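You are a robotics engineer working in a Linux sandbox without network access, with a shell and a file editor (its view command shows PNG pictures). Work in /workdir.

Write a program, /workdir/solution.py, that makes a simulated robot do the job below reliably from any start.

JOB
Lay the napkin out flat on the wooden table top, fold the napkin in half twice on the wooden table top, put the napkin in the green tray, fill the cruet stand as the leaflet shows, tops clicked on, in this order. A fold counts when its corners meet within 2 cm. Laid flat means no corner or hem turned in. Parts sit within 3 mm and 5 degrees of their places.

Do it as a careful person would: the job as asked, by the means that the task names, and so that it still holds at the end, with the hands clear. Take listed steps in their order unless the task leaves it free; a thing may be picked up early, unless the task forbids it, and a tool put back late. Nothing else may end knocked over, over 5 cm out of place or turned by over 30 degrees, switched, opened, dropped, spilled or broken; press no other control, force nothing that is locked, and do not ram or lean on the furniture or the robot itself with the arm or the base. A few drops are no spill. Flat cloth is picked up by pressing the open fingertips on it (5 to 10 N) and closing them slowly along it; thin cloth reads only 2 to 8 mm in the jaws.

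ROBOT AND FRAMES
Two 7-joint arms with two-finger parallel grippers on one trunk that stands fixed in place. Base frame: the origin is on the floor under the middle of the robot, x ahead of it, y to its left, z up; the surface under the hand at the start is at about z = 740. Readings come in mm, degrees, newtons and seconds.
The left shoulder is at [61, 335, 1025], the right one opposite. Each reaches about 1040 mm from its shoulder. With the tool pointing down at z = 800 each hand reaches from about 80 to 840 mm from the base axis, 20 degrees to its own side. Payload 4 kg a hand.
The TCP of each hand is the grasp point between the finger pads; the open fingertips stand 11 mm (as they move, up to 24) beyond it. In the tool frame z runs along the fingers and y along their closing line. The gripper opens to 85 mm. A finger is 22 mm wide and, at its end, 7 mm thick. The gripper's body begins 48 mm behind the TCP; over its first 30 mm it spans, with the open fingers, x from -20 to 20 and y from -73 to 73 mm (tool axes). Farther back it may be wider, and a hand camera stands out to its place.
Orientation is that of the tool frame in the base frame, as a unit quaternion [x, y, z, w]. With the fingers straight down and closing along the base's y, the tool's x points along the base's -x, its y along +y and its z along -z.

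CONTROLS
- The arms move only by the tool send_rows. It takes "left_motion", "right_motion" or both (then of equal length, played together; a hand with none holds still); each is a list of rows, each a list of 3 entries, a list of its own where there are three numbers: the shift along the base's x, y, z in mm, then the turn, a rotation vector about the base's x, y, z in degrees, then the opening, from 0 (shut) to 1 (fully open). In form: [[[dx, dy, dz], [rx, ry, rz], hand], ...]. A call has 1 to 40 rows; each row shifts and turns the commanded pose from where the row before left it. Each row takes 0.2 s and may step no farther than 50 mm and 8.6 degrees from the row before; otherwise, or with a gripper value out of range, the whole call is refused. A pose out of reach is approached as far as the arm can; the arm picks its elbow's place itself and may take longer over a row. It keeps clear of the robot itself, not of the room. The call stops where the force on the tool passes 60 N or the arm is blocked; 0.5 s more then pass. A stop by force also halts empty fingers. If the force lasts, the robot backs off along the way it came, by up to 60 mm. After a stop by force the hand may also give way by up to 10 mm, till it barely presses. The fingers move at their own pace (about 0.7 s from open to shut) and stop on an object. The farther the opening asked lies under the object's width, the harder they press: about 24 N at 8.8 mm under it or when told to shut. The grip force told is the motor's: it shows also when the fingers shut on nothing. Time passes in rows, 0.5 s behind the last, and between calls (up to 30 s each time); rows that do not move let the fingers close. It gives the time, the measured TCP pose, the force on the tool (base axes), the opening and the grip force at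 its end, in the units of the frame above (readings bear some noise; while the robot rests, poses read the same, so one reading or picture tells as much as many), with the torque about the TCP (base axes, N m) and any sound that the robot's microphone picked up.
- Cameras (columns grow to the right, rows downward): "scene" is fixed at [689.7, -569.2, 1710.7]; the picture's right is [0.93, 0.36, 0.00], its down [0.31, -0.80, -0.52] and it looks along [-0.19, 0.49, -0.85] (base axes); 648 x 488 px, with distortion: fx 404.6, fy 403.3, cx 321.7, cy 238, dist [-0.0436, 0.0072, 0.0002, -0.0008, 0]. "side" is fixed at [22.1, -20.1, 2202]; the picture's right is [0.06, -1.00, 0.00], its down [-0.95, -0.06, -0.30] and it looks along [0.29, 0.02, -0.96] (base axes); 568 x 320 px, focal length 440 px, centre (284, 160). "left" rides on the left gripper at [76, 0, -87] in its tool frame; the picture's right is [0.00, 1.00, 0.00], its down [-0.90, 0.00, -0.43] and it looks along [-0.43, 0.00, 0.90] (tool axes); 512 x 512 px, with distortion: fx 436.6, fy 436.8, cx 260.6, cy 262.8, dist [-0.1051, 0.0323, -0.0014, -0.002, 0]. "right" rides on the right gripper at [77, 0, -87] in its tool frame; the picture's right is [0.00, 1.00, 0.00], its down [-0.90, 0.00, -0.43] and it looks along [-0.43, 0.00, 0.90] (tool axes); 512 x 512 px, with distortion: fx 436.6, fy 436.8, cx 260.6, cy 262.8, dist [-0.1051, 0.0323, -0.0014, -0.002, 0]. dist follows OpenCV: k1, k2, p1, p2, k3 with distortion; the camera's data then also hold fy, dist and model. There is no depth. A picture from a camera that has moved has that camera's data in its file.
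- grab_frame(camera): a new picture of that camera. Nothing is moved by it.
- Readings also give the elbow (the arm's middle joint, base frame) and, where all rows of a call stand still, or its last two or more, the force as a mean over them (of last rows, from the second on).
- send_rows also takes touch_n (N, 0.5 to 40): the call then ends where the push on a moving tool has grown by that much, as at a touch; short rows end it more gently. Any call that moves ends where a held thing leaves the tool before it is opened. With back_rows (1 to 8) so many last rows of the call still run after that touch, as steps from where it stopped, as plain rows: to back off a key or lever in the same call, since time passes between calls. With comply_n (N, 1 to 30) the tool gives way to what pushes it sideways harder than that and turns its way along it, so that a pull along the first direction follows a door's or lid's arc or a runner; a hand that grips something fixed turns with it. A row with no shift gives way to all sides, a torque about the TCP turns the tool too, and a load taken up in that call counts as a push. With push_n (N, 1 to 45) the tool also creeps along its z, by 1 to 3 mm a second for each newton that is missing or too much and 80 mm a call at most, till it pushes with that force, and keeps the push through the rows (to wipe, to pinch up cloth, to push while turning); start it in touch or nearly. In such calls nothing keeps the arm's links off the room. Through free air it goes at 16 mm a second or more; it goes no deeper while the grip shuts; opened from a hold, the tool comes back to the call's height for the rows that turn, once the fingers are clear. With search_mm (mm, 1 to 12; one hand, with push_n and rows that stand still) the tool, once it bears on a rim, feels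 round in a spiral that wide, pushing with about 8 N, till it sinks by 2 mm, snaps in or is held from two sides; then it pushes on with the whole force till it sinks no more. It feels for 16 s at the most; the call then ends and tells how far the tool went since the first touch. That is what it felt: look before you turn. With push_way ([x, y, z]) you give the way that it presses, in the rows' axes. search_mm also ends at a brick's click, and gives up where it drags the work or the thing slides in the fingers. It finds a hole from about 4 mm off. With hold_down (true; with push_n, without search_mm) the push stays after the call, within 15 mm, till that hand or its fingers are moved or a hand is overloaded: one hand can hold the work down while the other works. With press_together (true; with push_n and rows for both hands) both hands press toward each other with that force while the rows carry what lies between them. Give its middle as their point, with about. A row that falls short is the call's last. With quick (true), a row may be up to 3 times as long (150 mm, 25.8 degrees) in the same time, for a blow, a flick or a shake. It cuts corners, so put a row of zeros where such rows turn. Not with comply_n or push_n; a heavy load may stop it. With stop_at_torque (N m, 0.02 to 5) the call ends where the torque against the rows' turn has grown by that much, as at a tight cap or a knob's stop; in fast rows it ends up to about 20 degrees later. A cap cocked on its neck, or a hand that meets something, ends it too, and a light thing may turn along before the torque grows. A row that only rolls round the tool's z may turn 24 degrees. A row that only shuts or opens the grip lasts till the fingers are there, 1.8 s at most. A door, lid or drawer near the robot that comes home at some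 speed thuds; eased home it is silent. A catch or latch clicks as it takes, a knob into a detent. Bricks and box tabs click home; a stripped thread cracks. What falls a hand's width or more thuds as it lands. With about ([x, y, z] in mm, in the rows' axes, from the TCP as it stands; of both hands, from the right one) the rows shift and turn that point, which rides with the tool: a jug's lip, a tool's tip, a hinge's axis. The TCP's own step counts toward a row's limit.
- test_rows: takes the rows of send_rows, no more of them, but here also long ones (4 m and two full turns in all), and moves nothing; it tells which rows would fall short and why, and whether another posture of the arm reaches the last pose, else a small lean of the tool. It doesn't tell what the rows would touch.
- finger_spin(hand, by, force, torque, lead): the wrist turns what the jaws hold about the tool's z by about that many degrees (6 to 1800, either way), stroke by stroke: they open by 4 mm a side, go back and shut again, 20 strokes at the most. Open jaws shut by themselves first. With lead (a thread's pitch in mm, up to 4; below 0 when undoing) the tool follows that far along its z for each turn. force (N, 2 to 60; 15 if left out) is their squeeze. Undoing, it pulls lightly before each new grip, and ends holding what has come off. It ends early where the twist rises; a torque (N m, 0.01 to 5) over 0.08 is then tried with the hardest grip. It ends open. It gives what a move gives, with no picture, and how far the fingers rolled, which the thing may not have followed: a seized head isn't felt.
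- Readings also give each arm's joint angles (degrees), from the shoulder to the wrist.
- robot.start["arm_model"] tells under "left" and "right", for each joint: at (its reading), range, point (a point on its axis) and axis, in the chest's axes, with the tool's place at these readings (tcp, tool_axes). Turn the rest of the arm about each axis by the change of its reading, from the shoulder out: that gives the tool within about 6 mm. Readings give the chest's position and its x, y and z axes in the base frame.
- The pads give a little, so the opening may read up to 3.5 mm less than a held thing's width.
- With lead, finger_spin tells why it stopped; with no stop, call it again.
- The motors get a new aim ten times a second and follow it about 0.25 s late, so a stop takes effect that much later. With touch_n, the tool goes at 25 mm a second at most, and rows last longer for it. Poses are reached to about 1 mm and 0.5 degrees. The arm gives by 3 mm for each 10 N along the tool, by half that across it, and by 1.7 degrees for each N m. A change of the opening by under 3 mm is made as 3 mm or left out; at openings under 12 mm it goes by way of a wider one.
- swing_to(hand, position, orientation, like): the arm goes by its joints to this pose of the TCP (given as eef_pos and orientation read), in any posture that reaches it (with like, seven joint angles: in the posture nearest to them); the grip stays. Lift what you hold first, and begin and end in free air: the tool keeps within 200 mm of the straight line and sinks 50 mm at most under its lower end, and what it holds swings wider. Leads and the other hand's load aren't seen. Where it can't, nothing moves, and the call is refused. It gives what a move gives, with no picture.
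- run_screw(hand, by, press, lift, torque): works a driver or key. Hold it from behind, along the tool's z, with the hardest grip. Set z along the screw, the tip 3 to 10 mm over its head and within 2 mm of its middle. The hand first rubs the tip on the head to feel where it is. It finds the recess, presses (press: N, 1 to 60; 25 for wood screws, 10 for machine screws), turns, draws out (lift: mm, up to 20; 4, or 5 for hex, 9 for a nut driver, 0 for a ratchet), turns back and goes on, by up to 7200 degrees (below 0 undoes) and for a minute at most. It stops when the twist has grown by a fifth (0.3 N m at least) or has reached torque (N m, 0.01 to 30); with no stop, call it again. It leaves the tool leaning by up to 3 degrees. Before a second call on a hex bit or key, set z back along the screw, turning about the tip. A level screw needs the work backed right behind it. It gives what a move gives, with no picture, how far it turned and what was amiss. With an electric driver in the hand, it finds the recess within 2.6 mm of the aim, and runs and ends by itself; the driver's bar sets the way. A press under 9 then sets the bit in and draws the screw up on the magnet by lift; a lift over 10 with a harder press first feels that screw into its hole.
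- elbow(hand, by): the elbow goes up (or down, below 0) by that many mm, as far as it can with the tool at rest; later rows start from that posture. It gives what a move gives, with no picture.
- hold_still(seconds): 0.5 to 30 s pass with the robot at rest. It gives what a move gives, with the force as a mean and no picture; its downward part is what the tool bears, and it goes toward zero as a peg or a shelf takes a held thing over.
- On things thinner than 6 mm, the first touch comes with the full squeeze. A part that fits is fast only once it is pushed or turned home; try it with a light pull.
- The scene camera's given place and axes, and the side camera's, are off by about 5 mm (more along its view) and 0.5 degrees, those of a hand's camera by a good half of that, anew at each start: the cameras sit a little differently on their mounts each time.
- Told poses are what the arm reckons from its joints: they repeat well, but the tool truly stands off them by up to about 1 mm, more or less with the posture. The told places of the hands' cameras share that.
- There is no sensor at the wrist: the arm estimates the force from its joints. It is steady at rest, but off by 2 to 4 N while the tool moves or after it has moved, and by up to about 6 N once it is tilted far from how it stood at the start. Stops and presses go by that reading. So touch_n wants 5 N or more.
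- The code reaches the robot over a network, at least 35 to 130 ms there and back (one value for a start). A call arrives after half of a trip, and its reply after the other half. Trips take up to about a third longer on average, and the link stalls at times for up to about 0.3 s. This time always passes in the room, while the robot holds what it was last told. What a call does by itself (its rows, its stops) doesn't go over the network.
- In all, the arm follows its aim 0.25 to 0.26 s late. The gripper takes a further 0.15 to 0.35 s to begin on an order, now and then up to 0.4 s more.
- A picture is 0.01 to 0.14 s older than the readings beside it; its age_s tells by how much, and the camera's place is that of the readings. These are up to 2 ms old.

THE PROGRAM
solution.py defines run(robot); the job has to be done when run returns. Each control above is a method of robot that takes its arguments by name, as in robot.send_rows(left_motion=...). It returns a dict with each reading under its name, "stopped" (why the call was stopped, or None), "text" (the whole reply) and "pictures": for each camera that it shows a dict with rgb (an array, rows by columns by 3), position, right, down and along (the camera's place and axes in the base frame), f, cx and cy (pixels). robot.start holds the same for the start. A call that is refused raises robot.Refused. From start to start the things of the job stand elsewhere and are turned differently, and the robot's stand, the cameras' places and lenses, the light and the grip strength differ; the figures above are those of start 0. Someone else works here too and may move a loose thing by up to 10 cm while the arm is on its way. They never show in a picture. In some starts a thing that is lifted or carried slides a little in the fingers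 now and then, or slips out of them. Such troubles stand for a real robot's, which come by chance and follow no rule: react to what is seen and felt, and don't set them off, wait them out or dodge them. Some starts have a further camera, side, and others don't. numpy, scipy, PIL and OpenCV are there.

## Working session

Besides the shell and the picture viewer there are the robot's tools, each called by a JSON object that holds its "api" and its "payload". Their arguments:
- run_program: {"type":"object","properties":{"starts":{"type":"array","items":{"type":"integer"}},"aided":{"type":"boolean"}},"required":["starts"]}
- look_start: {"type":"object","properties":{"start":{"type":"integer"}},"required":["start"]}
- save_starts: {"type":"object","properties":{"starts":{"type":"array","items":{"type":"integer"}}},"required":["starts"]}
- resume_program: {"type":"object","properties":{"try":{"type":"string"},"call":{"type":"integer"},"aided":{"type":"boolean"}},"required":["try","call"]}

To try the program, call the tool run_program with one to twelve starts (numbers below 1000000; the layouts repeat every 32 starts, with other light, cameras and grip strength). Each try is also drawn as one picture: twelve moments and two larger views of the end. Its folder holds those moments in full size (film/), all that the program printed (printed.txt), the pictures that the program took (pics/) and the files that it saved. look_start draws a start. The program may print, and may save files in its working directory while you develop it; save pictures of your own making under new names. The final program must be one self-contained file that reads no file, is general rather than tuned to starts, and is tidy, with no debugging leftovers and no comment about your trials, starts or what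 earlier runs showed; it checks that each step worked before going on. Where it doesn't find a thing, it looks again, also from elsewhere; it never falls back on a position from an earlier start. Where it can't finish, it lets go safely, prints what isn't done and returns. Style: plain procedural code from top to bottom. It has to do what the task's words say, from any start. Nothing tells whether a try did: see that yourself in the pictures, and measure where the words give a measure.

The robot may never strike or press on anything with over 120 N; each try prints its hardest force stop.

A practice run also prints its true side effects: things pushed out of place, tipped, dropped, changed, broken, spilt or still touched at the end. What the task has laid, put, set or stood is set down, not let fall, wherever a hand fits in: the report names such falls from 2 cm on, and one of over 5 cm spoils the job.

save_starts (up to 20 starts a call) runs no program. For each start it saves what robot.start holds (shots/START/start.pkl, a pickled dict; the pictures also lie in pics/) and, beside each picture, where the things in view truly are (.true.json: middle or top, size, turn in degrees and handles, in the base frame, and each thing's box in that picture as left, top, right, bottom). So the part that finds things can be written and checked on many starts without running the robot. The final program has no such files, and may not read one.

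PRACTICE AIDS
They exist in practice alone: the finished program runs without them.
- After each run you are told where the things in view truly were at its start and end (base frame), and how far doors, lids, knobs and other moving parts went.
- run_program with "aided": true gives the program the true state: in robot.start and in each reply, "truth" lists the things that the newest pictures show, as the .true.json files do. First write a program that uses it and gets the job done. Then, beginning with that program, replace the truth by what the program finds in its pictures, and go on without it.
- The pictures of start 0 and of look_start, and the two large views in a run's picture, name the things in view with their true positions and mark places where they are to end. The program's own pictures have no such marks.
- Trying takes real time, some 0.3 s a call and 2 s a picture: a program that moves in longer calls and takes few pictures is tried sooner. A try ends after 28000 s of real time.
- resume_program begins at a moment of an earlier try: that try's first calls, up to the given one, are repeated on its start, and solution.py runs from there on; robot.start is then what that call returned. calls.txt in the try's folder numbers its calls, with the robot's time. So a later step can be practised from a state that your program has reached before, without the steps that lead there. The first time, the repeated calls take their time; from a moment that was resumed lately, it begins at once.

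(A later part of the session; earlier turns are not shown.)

```bash
cd /workdir; ls runs | tail -15; for s in 418 258 226 290 286 386 450 322 354 254 246 239; do echo "== $s"; grep -E 'VARIANT|REL|CRASH' runs/070_start$s/log.txt | cut -c1-220; done
```

```text
066_start194
067_start194
068_start194
070_start226
070_start239
070_start246
070_start254
070_start258
070_start286
070_start290
070_start322
070_start354
070_start386
070_start418
070_start450
== 418
VARIANT Z4
  REL start x002 out -16 side 18 z 1 top 48 [85.3, 85.3] [1. 0. 2.] c5
  REL over x003 out -15 side 17 z 1 top 48 [0.0, 85.3] [ 2. -2.  2.] c10
  REL behind x004 out 16 side 17 z 1 top 48 [0.0, 85.3] [ 0. -1.  1.] c12
  REL mid x005 out 17 side 17 z 1 top 48 [0.0, 85.3] [ 0. -0.  1.] c14
  REL swept x006 out 20 side 19 z 1 top 48 [0.0, 85.3] [ 2. -1.  1.] c16
  REL off x007 out 20 side 19 z 1 top 48 [0.0, 85.3] [1. 1. 1.] c18
  REL end x009 out 20 side 19 z 1 top 48 [85.3, 85.3] [ 2. -0.  3.] c22
== 258
VARIANT Z2
  REL start x002 out -16 side 18 z 1 top 48 [85.2, 85.2] [0. 1. 2.] c5
  REL over x003 out 21 side 15 z 1 top 48 [0.0, 85.2] [0. 0. 1.] c10
  REL free x004 out 21 side 15 z 1 top 48 [0.0, 85.2] [ 0.  1. -0.] c12
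  REL astride x005 out 21 side 15 z 1 top 48 [50.0, 85.2] [0. 0. 1.] c15
  REL gripped x006 out 21 side 15 z 1 top 48 [0.0, 85.2] [ 1. -0.  2.] c17
  REL drawn x007 out 21 side 15 z 1 top 48 [0.0, 85.2] [1. 1. 2.] c19
  REL swept x008 out 22 side 15 z 1 top 48 [14.0, 85.2] [1. 0. 1.] c22
  REL off x009 out 22 side 15 z 1 top 48 [14.0, 85.2] [1. 0. 0.] c24
  REL end x011 out 22 side 15 z 1 top 48 [85.2, 85.2] [-0.  0. -1.] c28
== 226
VARIANT Z1
  REL start x002 out -16 side 18 z 1 top 48 [85.3, 85.3] [ 0. -0.  1.] c5
  REL over x003 out -41 side 19 z 1 top 48 [0.0, 85.3] [-2.  0. -0.] c10
  REL plough x004 out -42 side 20 z 1 top 48 [0.0, 85.3] [-1. -0.  1.] c12
  REL opened x005 out -73 side 20 z 3 top 49 [0.0, 85.3] [-1.  0.  1.] c14
  REL behind x006 out -68 side 30 z 1 top 48 [0.0, 85.3] [-1.  1. -0.] c16
  REL mid x007 out -28 side 25 z 1 top 48 [0.0, 85.3] [-0.  0.  2.] c18
  REL swept x008 out 27 side 14 z 1 top 48 [0.0, 85.3] [ 0. -1.  1.] c20
  REL off x009 out 27 side 14 z 1 top 48 [0.0, 85.3] [ 0.  1. -0.] c22
  REL end x011 out 27 side 14 z 1 top 48 [85.3, 85.3] [0. 1. 0.] c26
== 290
VARIANT Z3
  REL start x002 out -16 side 18 z 1 top 48 [85.3, 85.3] [-0.  2. -0.] c5
  REL a x003 out -42 side 8 z 1 top 48 [0.0, 85.3] [ 0.  1. -1.] c10
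  REL b x004 out -52 side 12 z 1 top 48 [0.0, 85.3] [2. 2. 0.] c12
  REL c x005 out -82 side 14 z 2 top 48 [0.0, 85.3] [ 2.  1. -2.] c14
  REL behind x006 out -74 side 20 z 4 top 48 [0.0, 85.3] [1. 2. 1.] c16
  REL mid x007 out -2 side 20 z 14 top 48 [0.0, 85.3] [ 2.  2. -0.] c18
  REL swept x008 out 76 side 30 z 6 top 47 [0.0, 85.3] [0. 1. 2.] c20
  REL off x009 out 77 side 31 z 1 top 47 [0.0, 85.3] [ 1.  2. -2.] c22
  REL end x011 out 77 side 31 z 1 top 47 [85.3, 85.3] [1. 1. 0.] c26
== 286
VARIANT Z1
  REL start x002 out -12 side 6 z 1 top 63 [85.3, 85.3] [1. 1. 1.] c5
  REL over x003 out -43 side 3 z 10 top 62 [0.0, 85.3] [-1.  2.  0.] c10
  REL plough x004 out -61 side -2 z 12 top 62 [0.0, 85.3] [-0.  3.  1.] c12
  REL opened x005 out -63 side -12 z 16 top 62 [0.0, 85.3] [-1.  1.  0.] c14
  REL behind x006 out -65 side -7 z 16 top 60 [0.0, 85.3] [-1.  2.  2.] c16
  REL mid x007 out -27 side 10 z 11 top 54 [0.0, 85.3] [-0.  3.  1.] c18
  REL swept x008 out 50 side 12 z 6 top 53 [0.0, 85.3] [-0.  2. -1.] c20
  REL off x009 out 36 side 16 z 19 top 53 [0.0, 85.3] [-0.  2.  0.] c22
  REL end x011 out 37 side 17 z 19 top 53 [85.3, 85.3] [1. 1. 0.] c26
== 386
VARIANT W2
  REL start x002 out -16 side 18 z 1 top 48 [85.3, 85.3] [-0.  0. -0.] c5
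  REL up x003 out -32 side 8 z 1 top 48 [0.0, 85.3] [-3. -0. -1.] c10
  REL down x004 out -41 side 3 z 0 top 48 [0.0, 85.3] [-2. -1.  2.] c12
  REL swept x005 out -15 side 5 z 1 top 48 [0.0, 85.3] [0. 2. 0.] c14
  REL off x006 out -15 side 5 z 1 top 48 [0.0, 85.3] [ 1. -0. -2.] c16
  REL end x008 out -15 side 5 z 1 top 48 [85.3, 85.3] [-2.  0. -2.] c20
== 450
VARIANT Q
  REL start x002 out -16 side 18 z 1 top 48 [85.1, 85.1] [ 1. -1. -1.] c5
  REL pinched x003 out 5 side 6 z 1 top 52 [1.7, 85.1] [ 0. -1. -0.] c12
  REL rolled x004 out -33 side 14 z 1 top 60 [1.7, 85.1] [ 0. -0. -1.] c14
CRASH b
== 322
VARIANT E6
  REL start x002 out -16 side 18 z 1 top 48 [85.1, 85.1] [1. 0. 1.] c5
  REL pressed x003 out -10 side 17 z 1 top 48 [14.1, 85.1] [ 1. -0.  3.] c10
  REL over x004 out -12 side 10 z -11 top 42 [14.1, 85.1] [2. 1. 4.] c12
  REL back22 x005 out 9 side 12 z -17 top 42 [14.1, 85.1] [-0. -0.  5.] c14
  REL back55 x006 out 22 side 11 z 1 top 44 [14.1, 85.1] [-2.  1.  4.] c16
  REL swept x007 out 35 side 10 z -36 top 40 [14.1, 85.1] [ 2. -0.  3.] c18
  REL off x008 out 39 side 10 z -37 top 40 [14.1, 85.1] [1. 0. 1.] c20
  REL end x010 out 39 side 10 z -37 top 40 [85.1, 85.1] [1. 0. 1.] c24
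== 354
VARIANT E20
  REL start x002 out -16 side 18 z 1 top 48 [85.2, 85.2] [ 1. -0. -2.] c5
  REL pressed x003 out -11 side 17 z 1 top 48 [14.0, 85.2] [ 1. -1.  5.] c10
  REL over x004 out -28 side 4 z -5 top 40 [14.0, 85.2] [ 3. -2.  5.] c12
  REL back22 x005 out -5 side 8 z -18 top 41 [14.0, 85.2] [-0. -1.  4.] c14
  REL back55 x006 out 21 side 11 z 1 top 44 [14.0, 85.2] [-1. -2.  6.] c16
  REL swept x007 out 11 side -0 z -39 top 41 [14.4, 85.2] [ 3. -0.  3.] c18
  REL off x008 out 17 side 0 z -40 top 41 [14.0, 85.2] [ 1. -0. -1.] c20
  REL end x010 out 17 side 0 z -40 top 41 [84.8, 85.2] [ 1.  0. -2.] c24
== 254
VARIANT E8
  REL start x002 out -12 side 6 z 1 top 63 [85.2, 85.2] [-1.  1.  1.] c5
  REL pressed x003 out -12 side 6 z 1 top 63 [14.0, 85.2] [-0. -0.  6.] c10
  REL over x004 out 1 side -0 z 6 top 43 [14.0, 85.2] [ 2. -0.  4.] c12
  REL back22 x005 out 3 side 2 z -11 top 44 [14.0, 85.2] [-2.  0.  6.] c14
  REL back55 x006 out 14 side 8 z 1 top 45 [14.0, 85.2] [-2. -1.  5.] c16
  REL swept x007 out 45 side 0 z -20 top 43 [14.0, 85.2] [ 1. -1.  2.] c18
  REL off x008 out 47 side 1 z -23 top 43 [14.0, 85.2] [-1. -1.  1.] c20
  REL end x010 out 47 side 1 z -23 top 43 [85.2, 85.2] [-0. -0.  1.] c24
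== 246
VARIANT E20
  REL start x002 out -13 side -0 z 2 top 55 [85.3, 85.3] [ 2. -1.  1.] c5
  REL pressed x003 out -13 side -0 z 1 top 55 [13.9, 85.3] [1. 2. 4.] c10
  REL over x004 out -15 side -2 z -2 top 41 [13.9, 85.3] [3. 1. 4.] c12
  REL back22 x005 out -12 side -3 z 1 top 41 [13.9, 85.3] [-0.  0.  6.] c14
  REL back55 x006 out -15 side -2 z 1 top 41 [13.9, 85.3] [-1. -1.  7.] c16
  REL swept x007 out 59 side -11 z -14 top 38 [13.9, 85.3] [1. 0. 1.] c18
  REL off x008 out 49 side -10 z -23 top 38 [13.9, 85.3] [ 1. -1.  1.] c20
  REL end x010 out 49 side -10 z -24 top 38 [85.3, 85.3] [ 0. -1.  1.] c24
== 239
VARIANT E20
  REL start x002 out -13 side -0 z 1 top 49 [85.2, 85.2] [ 1. -0.  0.] c5
  REL pressed x003 out -13 side -0 z 1 top 49 [14.4, 85.2] [-1.  1.  6.] c10
  REL over x004 out -16 side -0 z -4 top 39 [14.4, 85.2] [ 1. -1.  3.] c12
  REL back22 x005 out -11 side -2 z 1 top 40 [14.4, 85.2] [-1. -1.  5.] c14
  REL back55 x006 out -13 side -1 z 1 top 42 [14.4, 85.2] [ 0. -1.  5.] c16
  REL swept x007 out 48 side -0 z -29 top 37 [14.4, 85.2] [1. 0. 4.] c18
  REL off x008 out 47 side -2 z -29 top 36 [14.4, 85.2] [ 0. -0.  0.] c20
  REL end x010 out 47 side -2 z -29 top 36 [85.2, 85.2] [ 2.  0. -1.] c24
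```

```bash
cd /workdir; cat dev/b1.py; echo ------; cat dev/labbase.py
```

```text
def job():
    V={226:'Z1',258:'Z2',290:'Z3',322:'E6',354:'E20',386:'W2',418:'Z4',450:'Q',254:'E8',286:'Z1',246:'E20',239:'E20'}[START]; log('VARIANT',V)
    L=START%32; hand='left'
    h,d={2:((326,-176),172),30:((353,-88),190),22:((483,-90),205),15:((426,-188),205)}[L]; h=np.array(h,float); d=direction(d)
    follow(path_to({'left':(np.array([450.,200,1060]),tool_axes(bearing('left',[450,200]))),'right':(np.array([450.,-450,1200]),tool_axes(bearing('right',[450,-450])))}))
    view_from('left',h,300,0.0)
    yaw=min((heading(d)+90,heading(d)-90),key=lambda y:abs(wrap(y-bearing(hand,h))))
    R=lambda t:rel(t,3,h,d); R('start')
    g=lambda s,z,w=0:tip_pose(hand,at_height(h+d*s,TABLE+z),yaw,fingers=fingertip_reach(w)); f=lambda s,z:g(s+7,z)
    def go(s,z,w=0): come_over({hand:g(s,z,w)},w,35); move(hand,*g(s,z,w),speed=10)
    def scoop(): go(20,2); path(hand,f,[(13,2),(-8,2),(-15,11),(-24,18),(-38,17),(-46,11)],3.5); R('over')
    def sweep(s0=-115): path(hand,f,[((fingertips(hand)[:2]-h)@d-7,fingertips(hand)[2]-740),(s0+20,32),(s0,32),(s0-5,3)],8); R('behind'); path(hand,f,[(s0-5,3),(-45,3)],5); R('mid'); path(hand,f,[(-45,3),(35,3)],5); R('swept')
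    if V=='Z1':
        scoop(); path(hand,f,[(-46,11),(-30,11),(-27,5),(-60,5)],3.5); R('plough'); path(hand,f,[(-60,5),(-92,5)],4); R('opened'); sweep()
    if V=='Z4': scoop(); sweep(-90)
    if V=='Z3':
        go(20,2); path(hand,f,[(13,2),(-20,2)],4); R('a'); path(hand,f,[(-20,2),(-45,5)],4); R('b'); path(hand,f,[(-45,5),(-95,6)],4); R('c'); sweep()
    if V=='Z2':
        scoop(); path(hand,f,[(-46,11),(-46,40)],6); R('free'); set_grip([hand],[50]); move(hand,*g(-50,5,50),speed=6); R('astride')
        W=[40,30,20,10,0,0,0]; timed(hand,[g(-50-min(i+1,5)*2,5,w) for i,w in enumerate(W)],W); R('gripped')
        path(hand,g,[(-60,5),(-50,25),(-15,25),(14,6),(16,3)],5); R('drawn'); set_grip([hand],[14]); path(hand,g,[(16,3),(45,3)],5); R('swept')
    if V=='W2':
        go(20,2); path(hand,f,[(13,2),(-12,2),(-18,10),(-24,17)],3); R('up'); path(hand,f,[(-24,17),(-26,12),(-34,7),(-44,4)],3); R('down'); path(hand,f,[(-44,4),(30,3)],4); R('swept')
    if V=='Q':
        come_over({hand:g(-46,0,34)},34,40); pinch_up({hand:g(-46,0,34)},34); R('pinched')
        q=lambda s,z,roll:(lambda A:(at_height(h+d*s,TABLE+z)-A[:,2]*24.4,A))(tool_axes(yaw,d*roll))
        path(hand,q,[(-46,12,0),(-46,50,20),(-46,50,62)],6); R('rolled'); path(hand,q,[(-46,50,62),(-46,30,62)],4); R('low')
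        path(hand,q,[(-46,30,62),(-60,22,58),(-70,14,40)],4); R('back'); path(hand,q,[(-70,14,40),(-75,4,0)],4); R('down'); set_grip([hand],[12,24])
    if V[0]=='E':
        edge=near_edge()-10; tipx=own()[3][0]; go(-42,4,14); set_grip([hand],[14]*5,push_n=5); R('pressed'); p=h-d*42
        end=np.array([p[0]-tipx+edge-int(V[1:]),p[1]+(40 if L==22 else 0)]); z=fingertips(hand)[2]
        def slide(a,b,step): follow({hand:[tip_pose(hand,at_height(a+(b-a)*t,z),yaw,fingers=24.4) for t in np.linspace(0,1,int(distance(a,b)/step)+2)[1:]]},push_n=5)
        slide(p,end,12); h=end+d*42; R('over'); slide(end,end+[22,0],4); h=h+[22,0]; R('back22'); slide(end+[22,0],end+[55,0],5); h=h+[33,0]; R('back55')
        path(hand,g,[(-42,0),(-42,4),(40,3)],5); R('swept')
    shift([hand],UP*60,20); R('off'); view_from('left',h,300,0.0); R('end')
------
FIX={128:[(475,-275,0),(421,302,-1),(702,-42,0)],130:[(425,-425,0),(332,219,0),(657,-259,-2)],133:[(475,-325,0),(379,282,-3),(690,-160,3)],134:[(475,-375,0),(388,253,11),(712,-111,-7)],136:[(525,-325,0),(442,267,-5),(719,-80,0)],138:[(425,-375,0),(328,274,8),(649,-172,2)],140:[(525,-275,0),(417,305,-6),(710,-58,0)],142:[(475,-375,0),(385,245,-17),(693,-130,-2)],149:[(525,-325,0),(458,308,2),(764,-84,12)],152:[(575,-425,0),(472,190,0),(776,-175,-1)],155:[(425,-425,0),(353,199,-6),(638,-195,-4)]}
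FIX[194]=FIX[130]; FIX[192]=FIX[128]; FIX[216]=FIX[152]; FIX[197]=FIX[133]; FIX[204]=FIX[140]; FIX[206]=FIX[142]
PLY={134: [3, 2, 1, 0], 136: [3, 2, 1, 0], 138: [3, 2, 1, 0], 149: [3, 2, 1, 0]}
def own():
    return np.array(true_of('napkin')[0]['own_corners'])
def tips(tag,cams=('scene',)):
    for c in cams: X['tag']=tag+'-'+c; state['robot'].grab_frame(camera=c)
    if not true_of('napkin'): return log('  TIP',tag,'unseen')
    C=own(); out=[]
    for h in HANDS:
        A=orientation(h); t=position(h)+A[:,2]*FINGERS; k=X.setdefault('k'+h,int(np.argmin(np.linalg.norm(C-t,axis=1))))
        o=A[:,1]*np.sign(A[:,1]@(t-position(HANDS[h=='left']))); f=np.cross(o,UP)*SIDE[h]; d=C[k]-t
        out.append(f"{h[0]}{k} out {d@o:.0f} fwd {d@f:.0f} up {d[2]:.0f} z{t[2]-740:.0f} o{opening(h)} |")
    log('  TIP',tag,X['file'][:4],*out)
def ply(tag,cams=('scene',)):
    for c in cams: X['tag']=tag+'-'+c; state['robot'].grab_frame(camera=c)
    if not true_of('napkin'): return log('  PLY',tag,'unseen')
    C=own()[X['ply']]; m=C[1]*[1,1,0]+[0,0,740]
    log('  PLY',tag,X['file'][:4],'B',m[:2].round(),*(f"{n}{(c-m).round().astype(int).tolist()}".replace(' ','') for n,c in zip('ABCD',C)),'max',round(max(distance(a,b) for a in C for b in C)),[opening(h) for h in HANDS])
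def run(robot):
    resumed(robot,*FIX[START]); state['dropped']=[]; X['ply']=PLY.get(START); guarded(job)
    print(''.join(l for l in open('log.txt') if not l.startswith('    ')))

def strip():
    c=as_rectangle(S:=see_napkin(work_middle()+[0,60]))[0]; closed,loose=(hem_middle(S['picture'],*c[p]) for p in([2,3],[0,1])); ply('strip')
    return closed,loose,unit(closed-loose),heading(closed-loose),np.array([work_middle()[0],c.mean(0)[1]])
def xp(hand,tip,yaw,pitch,width,force=8,away=0):
    pose=tip_pose(hand,at_height(tip,TABLE),yaw,-pitch,fingers=fingertip_reach(width)+.7)
    if come_over({hand:(pose[0]-pose[1][:,2]*40+at_height(direction(yaw)*away,0),pose[1])},width,15):
        move(hand,pose[0]-pose[1][:,2]*18,pose[1],speed=15); ply('over',(hand,)); pinch_up({hand:pose},width,force=force); ply('pinched',(hand,))
    else: log('  no way')
def finish(left,right,turns,middle,lag=0,hang=135):
    centre,span,angle=(left+right)/2,distance(left,right),heading(left-right); start,end=middle-[165,0],middle+[110,0]
    follow(route([pair_at(centre,TABLE+60,angle,span,turns,lag=lag),pair_at(centre-[30,0],TABLE+170,angle,span,turns,lag=lag)],20))
    follow(route([pair_at(start,TABLE+170,90,span*1.015,turns,lag=lag)],25)); ply('hang2',('right','scene'))
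    lay_down(start,end,TABLE,hang,90,span*1.015,turns,lag=lag); ply('laid2',('right',))
    clear_off(); s=see_napkin(middle+[35,0]); ply('FOLDED'); return s
def snap(tag,cams=('scene','left','right')):
    for c in cams: X['tag']=tag+'-'+c; state['robot'].grab_frame(camera=c)
    if not true_of('napkin'): return log('  AT',tag,'unseen')
    log('  AT',tag,X['file'][:4],*(f"{n}{(c-[0,0,740]).round().astype(int).tolist()}".replace(' ','') for n,c in zip('ABCD',own()[X['ply']])),*(f"{h[0]}{(position(h)+orientation(h)[:,2]*24-[0,0,740]).round().astype(int).tolist()}o{opening(h)}".replace(' ','') for h in HANDS),f"gap {gap_between({h:(position(h),orientation(h)) for h in HANDS},20):.0f} c{X['calls']}")
def cs(a): return direction(a)
def tip(h): return position(h)+orientation(h)[:,2]*24
def at_tip(p,yaw,lean): A=tool_axes(yaw,lean); return np.asarray(p,float)-A[:,2]*24,A
def intool(h,k):
    return ((own()[X['ply']][k]-tip(h))@orientation(h)).round().tolist()
def hook(name,f):
    g=globals()[name]
    def h(*a,**k): f('pre',*a); r=g(*a,**k); f('post',*a); return r
    globals()[name]=h
def drag(hand,hold,facing,points,trail=125,flip=180,pitch=0,cams=('scene','left')):
    here=at_height(hold,6); out=[]
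    for p in points:
        p=np.array(p,float); n=int(np.linalg.norm(p-here)/14)+1; step=(p-here)/n; L=[]
        for i in range(n):
            here=here+step; facing+=np.degrees(step[:2]@direction(facing+90)/trail)
            L.append({hand:tip_pose(hand,here+UP*TABLE,facing-flip,pitch)})
        follow(route(L,20)); snap(f'drag{facing:.0f}',cams)

def quick(steps,hands=HANDS):
    return send({f"{h}_motion":[[list(map(float,d)),[0.,0.,0.],state['grip'][h]/85] for d in steps] for h in hands},quick=True)

def corner_geo(S,k):
    c=as_rectangle(S)[0]; d=unit(c[k]-c[k-2]); L=S['outline'][np.linalg.norm(S['outline']-c[k],axis=1)<70]
    L=on_level(S['picture'],project(S['picture'],np.c_[L,0*L[:,0]+741]),748)[:,:2]
    n=L[np.abs((L-c[k])@direction(heading(d)+90))<12]; return c[k],d,c[k]+d*((n-c[k])@d).max()
def rolled(pivot,yaw,d,roll,w,z=0):
    A=tool_axes(yaw,d*roll); o=A[:,1]*np.sign(A[:2,1]@d)
    return at_height(pivot,TABLE+z)+o*(w/2+7)-A[:,2]*fingertip_reach(w),A
def rel(tag,k,ref,d,cams=('left',)):
    for c in cams: X['tag']=tag+'-'+c; state['robot'].grab_frame(camera=c)
    if not true_of('napkin'): return log('  REL',tag,'unseen')
    t=own()[k]; log('  REL',tag,X['file'][:4],f"out {(t[:2]-ref)@d:.0f} side {(t[:2]-ref)@direction(heading(d)+90):.0f} z {t[2]-740:.0f} top {true_of('napkin')[0]['top_z']-740:.0f}",[opening(h) for h in HANDS],reading(cams[0] if cams[0] in HANDS else 'left','contact_force').round(),f"c{X['calls']}")
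def timed(hand,poses,widths,**o):
    m=rows_along({hand:poses})
    for r,w in zip(m[hand+'_motion'],widths): r[2]=float(w)/85
    state['grip'][hand]=float(widths[-1]); return send(m,**o)
def nose(p,z,yaw,d,lean,w):
    "pose with the outer finger's inner tip edge at p, z above the table; fingers point inward by lean"
    A=tool_axes(yaw,-d*lean); o=A[:,1]*np.sign(A[:2,1]@d)
    return at_height(p,TABLE+z)-o*w/2-A[:,2]*fingertip_reach(w),A
def path(hand,f,pts,step=5):
    P=np.array(pts,float); out=[]
    for a,b in zip(P,P[1:]):
        n=int(np.linalg.norm(b-a)/step)+1; out+=[f(*(a+(b-a)*i/n)) for i in range(1,n+1)]
    return follow({hand:out})
def set_up(c,d,s,z,mid):
    hand='left' if c[1]>mid[1] else 'right'; other=HANDS[hand=='left']; best=[]
    for y1 in (90,-90):
        for y2 in range(0,360,30):
            P={hand:tip_pose(hand,at_height(c+d*s,TABLE+z),heading(d)+y1,fingers=24.4),other:tip_pose(other,at_height(mid,TABLE+6),y2,fingers=24.4)}
            Q={**P,hand:tip_pose(hand,at_height(c-d*85,TABLE+z),heading(d)+y1,fingers=24.4)}
            best.append((sum(strain(h,P[h],0)+abs(wrap(yaw_and_lean(P[h][1])[0]-bearing(h,P[h][0])))/90 for h in P)+max(50-gap_between(Q,0),0)/4,len(best),heading(d)+y1,P))
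    cost,_,yaw,P=min(best); log('  setup',hand,round(cost,1),round(yaw),come_over(P,0,35)); follow(path_to(P,10))
    set_grip([other],[0]*6,push_n=14,hold_down=True)
    return hand,other,lambda s,z:tip_pose(hand,at_height(c+d*s,TABLE+z),yaw,fingers=24.4)
```

```bash
cd /workdir; cat dev/crops.py; ls runs/070_start418; python3 dev/crops.py 070_start418 4 380 90 3 2 3 4 5 6 7 9; cp view/a.png view/b.png; python3 dev/crops.py 070_start258 4 380 90 3 2 3 4 5 6 7 8 11
```

```text
# crops.py RUN COLS SCALE HALF_MM corner(s) n n n ...
import sys; sys.path.insert(0,'/workdir/dev')
exec(open('/workdir/dev/v.py').read())
run,cols,size,half,ks=sys.argv[1],int(sys.argv[2]),int(sys.argv[3]),float(sys.argv[4]),[int(c) for c in sys.argv[5]]; ims=[]; C=None
for n in sys.argv[6:]:
    f=glob.glob(f'/workdir/runs/{run}/x{int(n):03d}*.png')[0]; p=raw(f); p={k:np.array(v) if isinstance(v,list) and k!='truth' else v for k,v in p.items()}
    t=[t for t in p['truth'] if t['name']=='napkin']; C=np.array(t[0]['own_corners']) if t else C; c=C[ks].mean(0)
    h=max(int(half*p['f']/np.linalg.norm(c-p['position'])),8); im=crop(p,c,h,size/2/h if 0 else max(1,round(size/2/h)),[(C,(255,0,0))],1.5)
    im=cv2.resize(im,(size,size)); cv2.putText(im,f.split('/')[-1][:-4],(4,16),0,0.55,(0,255,255),2); ims.append(im)
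ims+=[ims[0]*0]*(-len(ims)%cols); cv2.imwrite('/workdir/view/a.png',np.vstack([np.hstack(ims[i:i+cols]) for i in range(0,len(ims),cols)]))
calls.txt
film
film.png
joints.txt
log.txt
pics
printed.txt
solution.py
x001_.json
x001_.png
x002_start-left.json
x002_start-left.png
x003_over-left.json
x003_over-left.png
x004_behind-left.json
x004_behind-left.png
x005_mid-left.json
x005_mid-left.png
x006_swept-left.json
x006_swept-left.png
x007_off-left.json
x007_off-left.png
x008_off-left.json
x008_off-left.png
x009_end-left.json
x009_end-left.png
```

View /workdir/view/b.png

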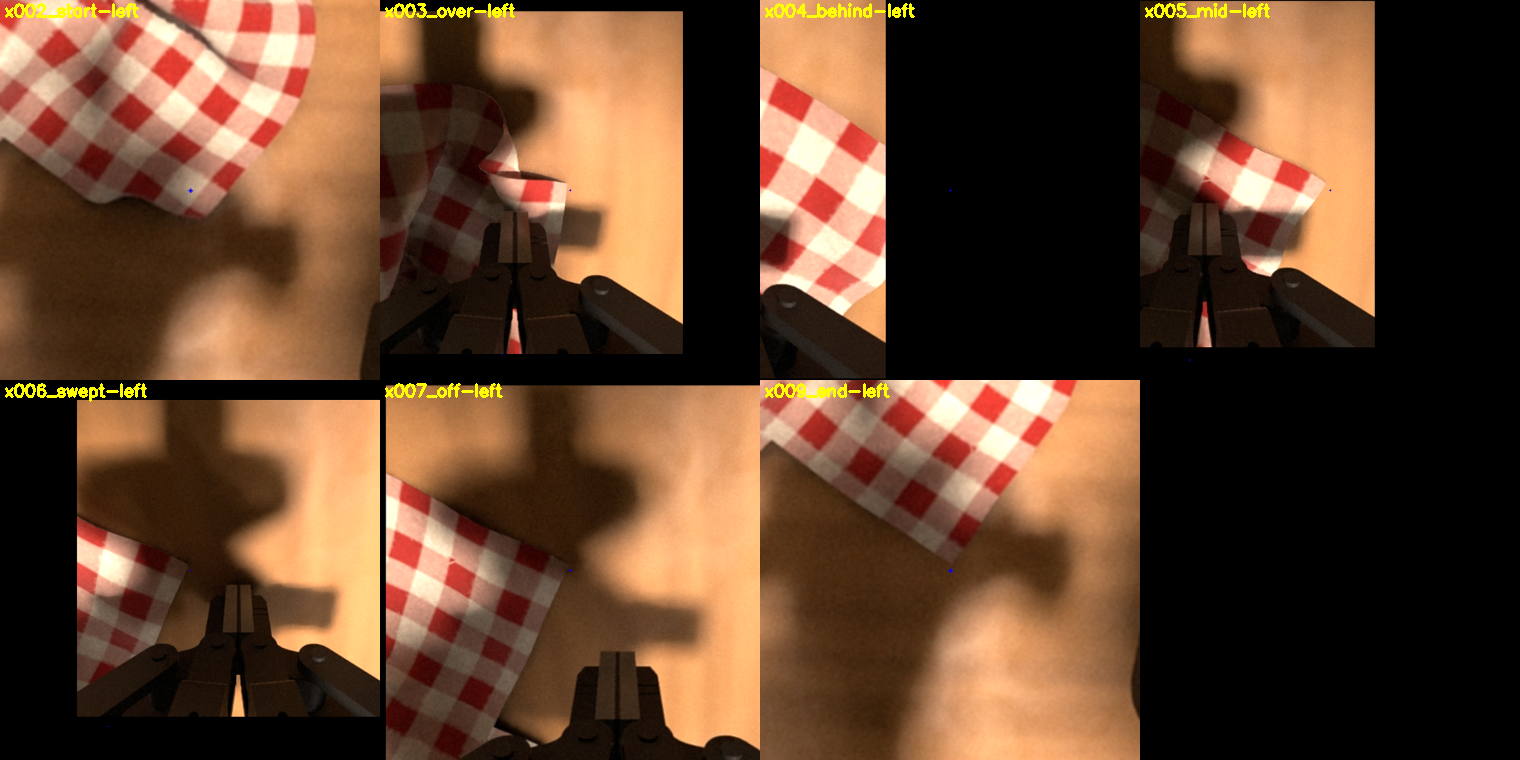

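View /workdir/view/a.png

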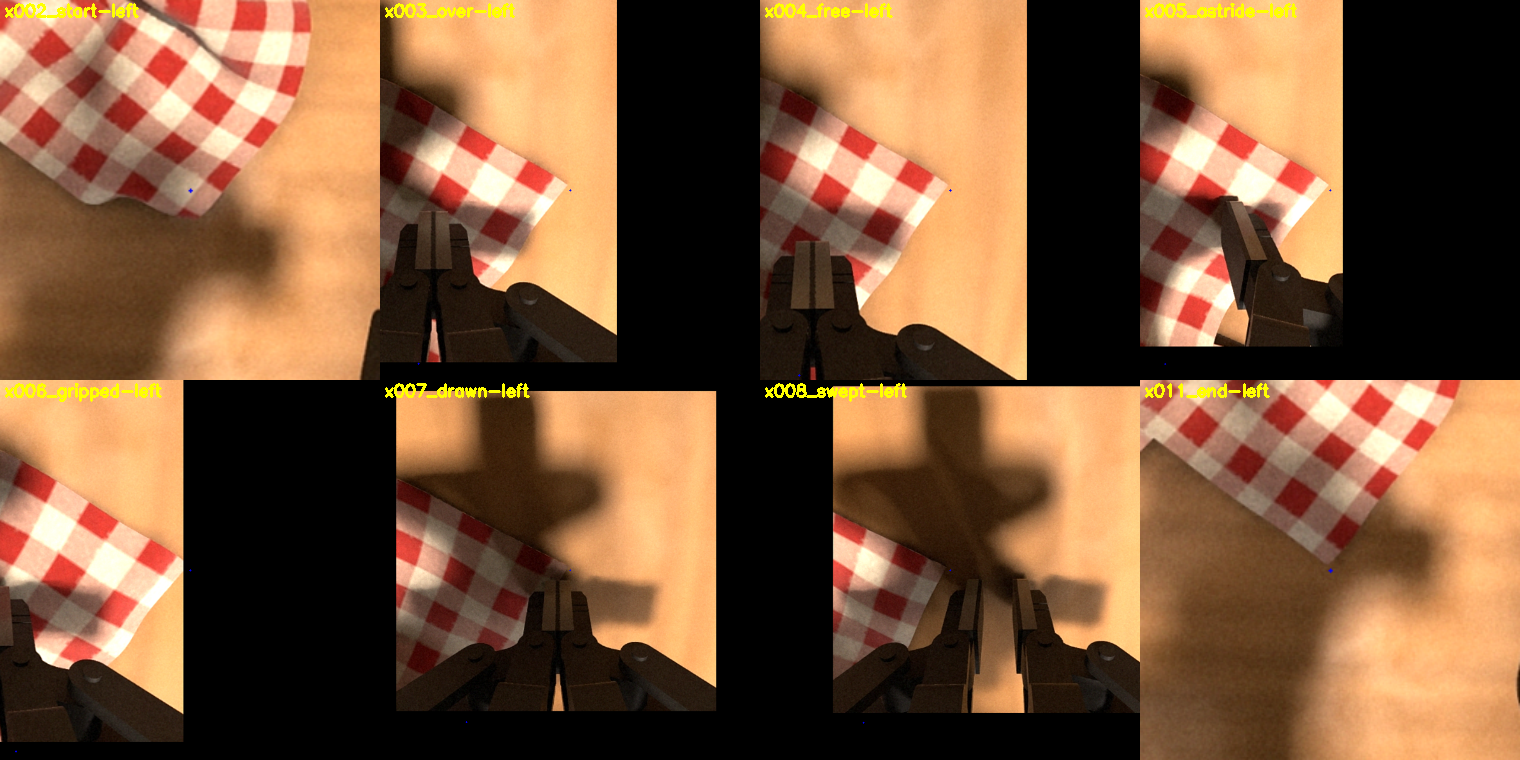

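```bash
cd /workdir; python3 dev/crops.py 070_start226 5 300 110 3 2 3 4 5 6 7 8 9 11; cp view/a.png view/b.png; python3 dev/crops.py 070_start290 5 300 110 3 2 3 4 5 6 7 8 9 11; cp view/a.png view/c.png;  python3 dev/crops.py 070_start286 5 300 110 3 2 3 4 5 6 7 8 9 11; python3 -c "
import cv2,numpy as np
cv2.imwrite('view/a.png',np.vstack([cv2.imread('view/'+n+'.png') for n in 'bca'])[::1])"
```

```text
(no output)
```

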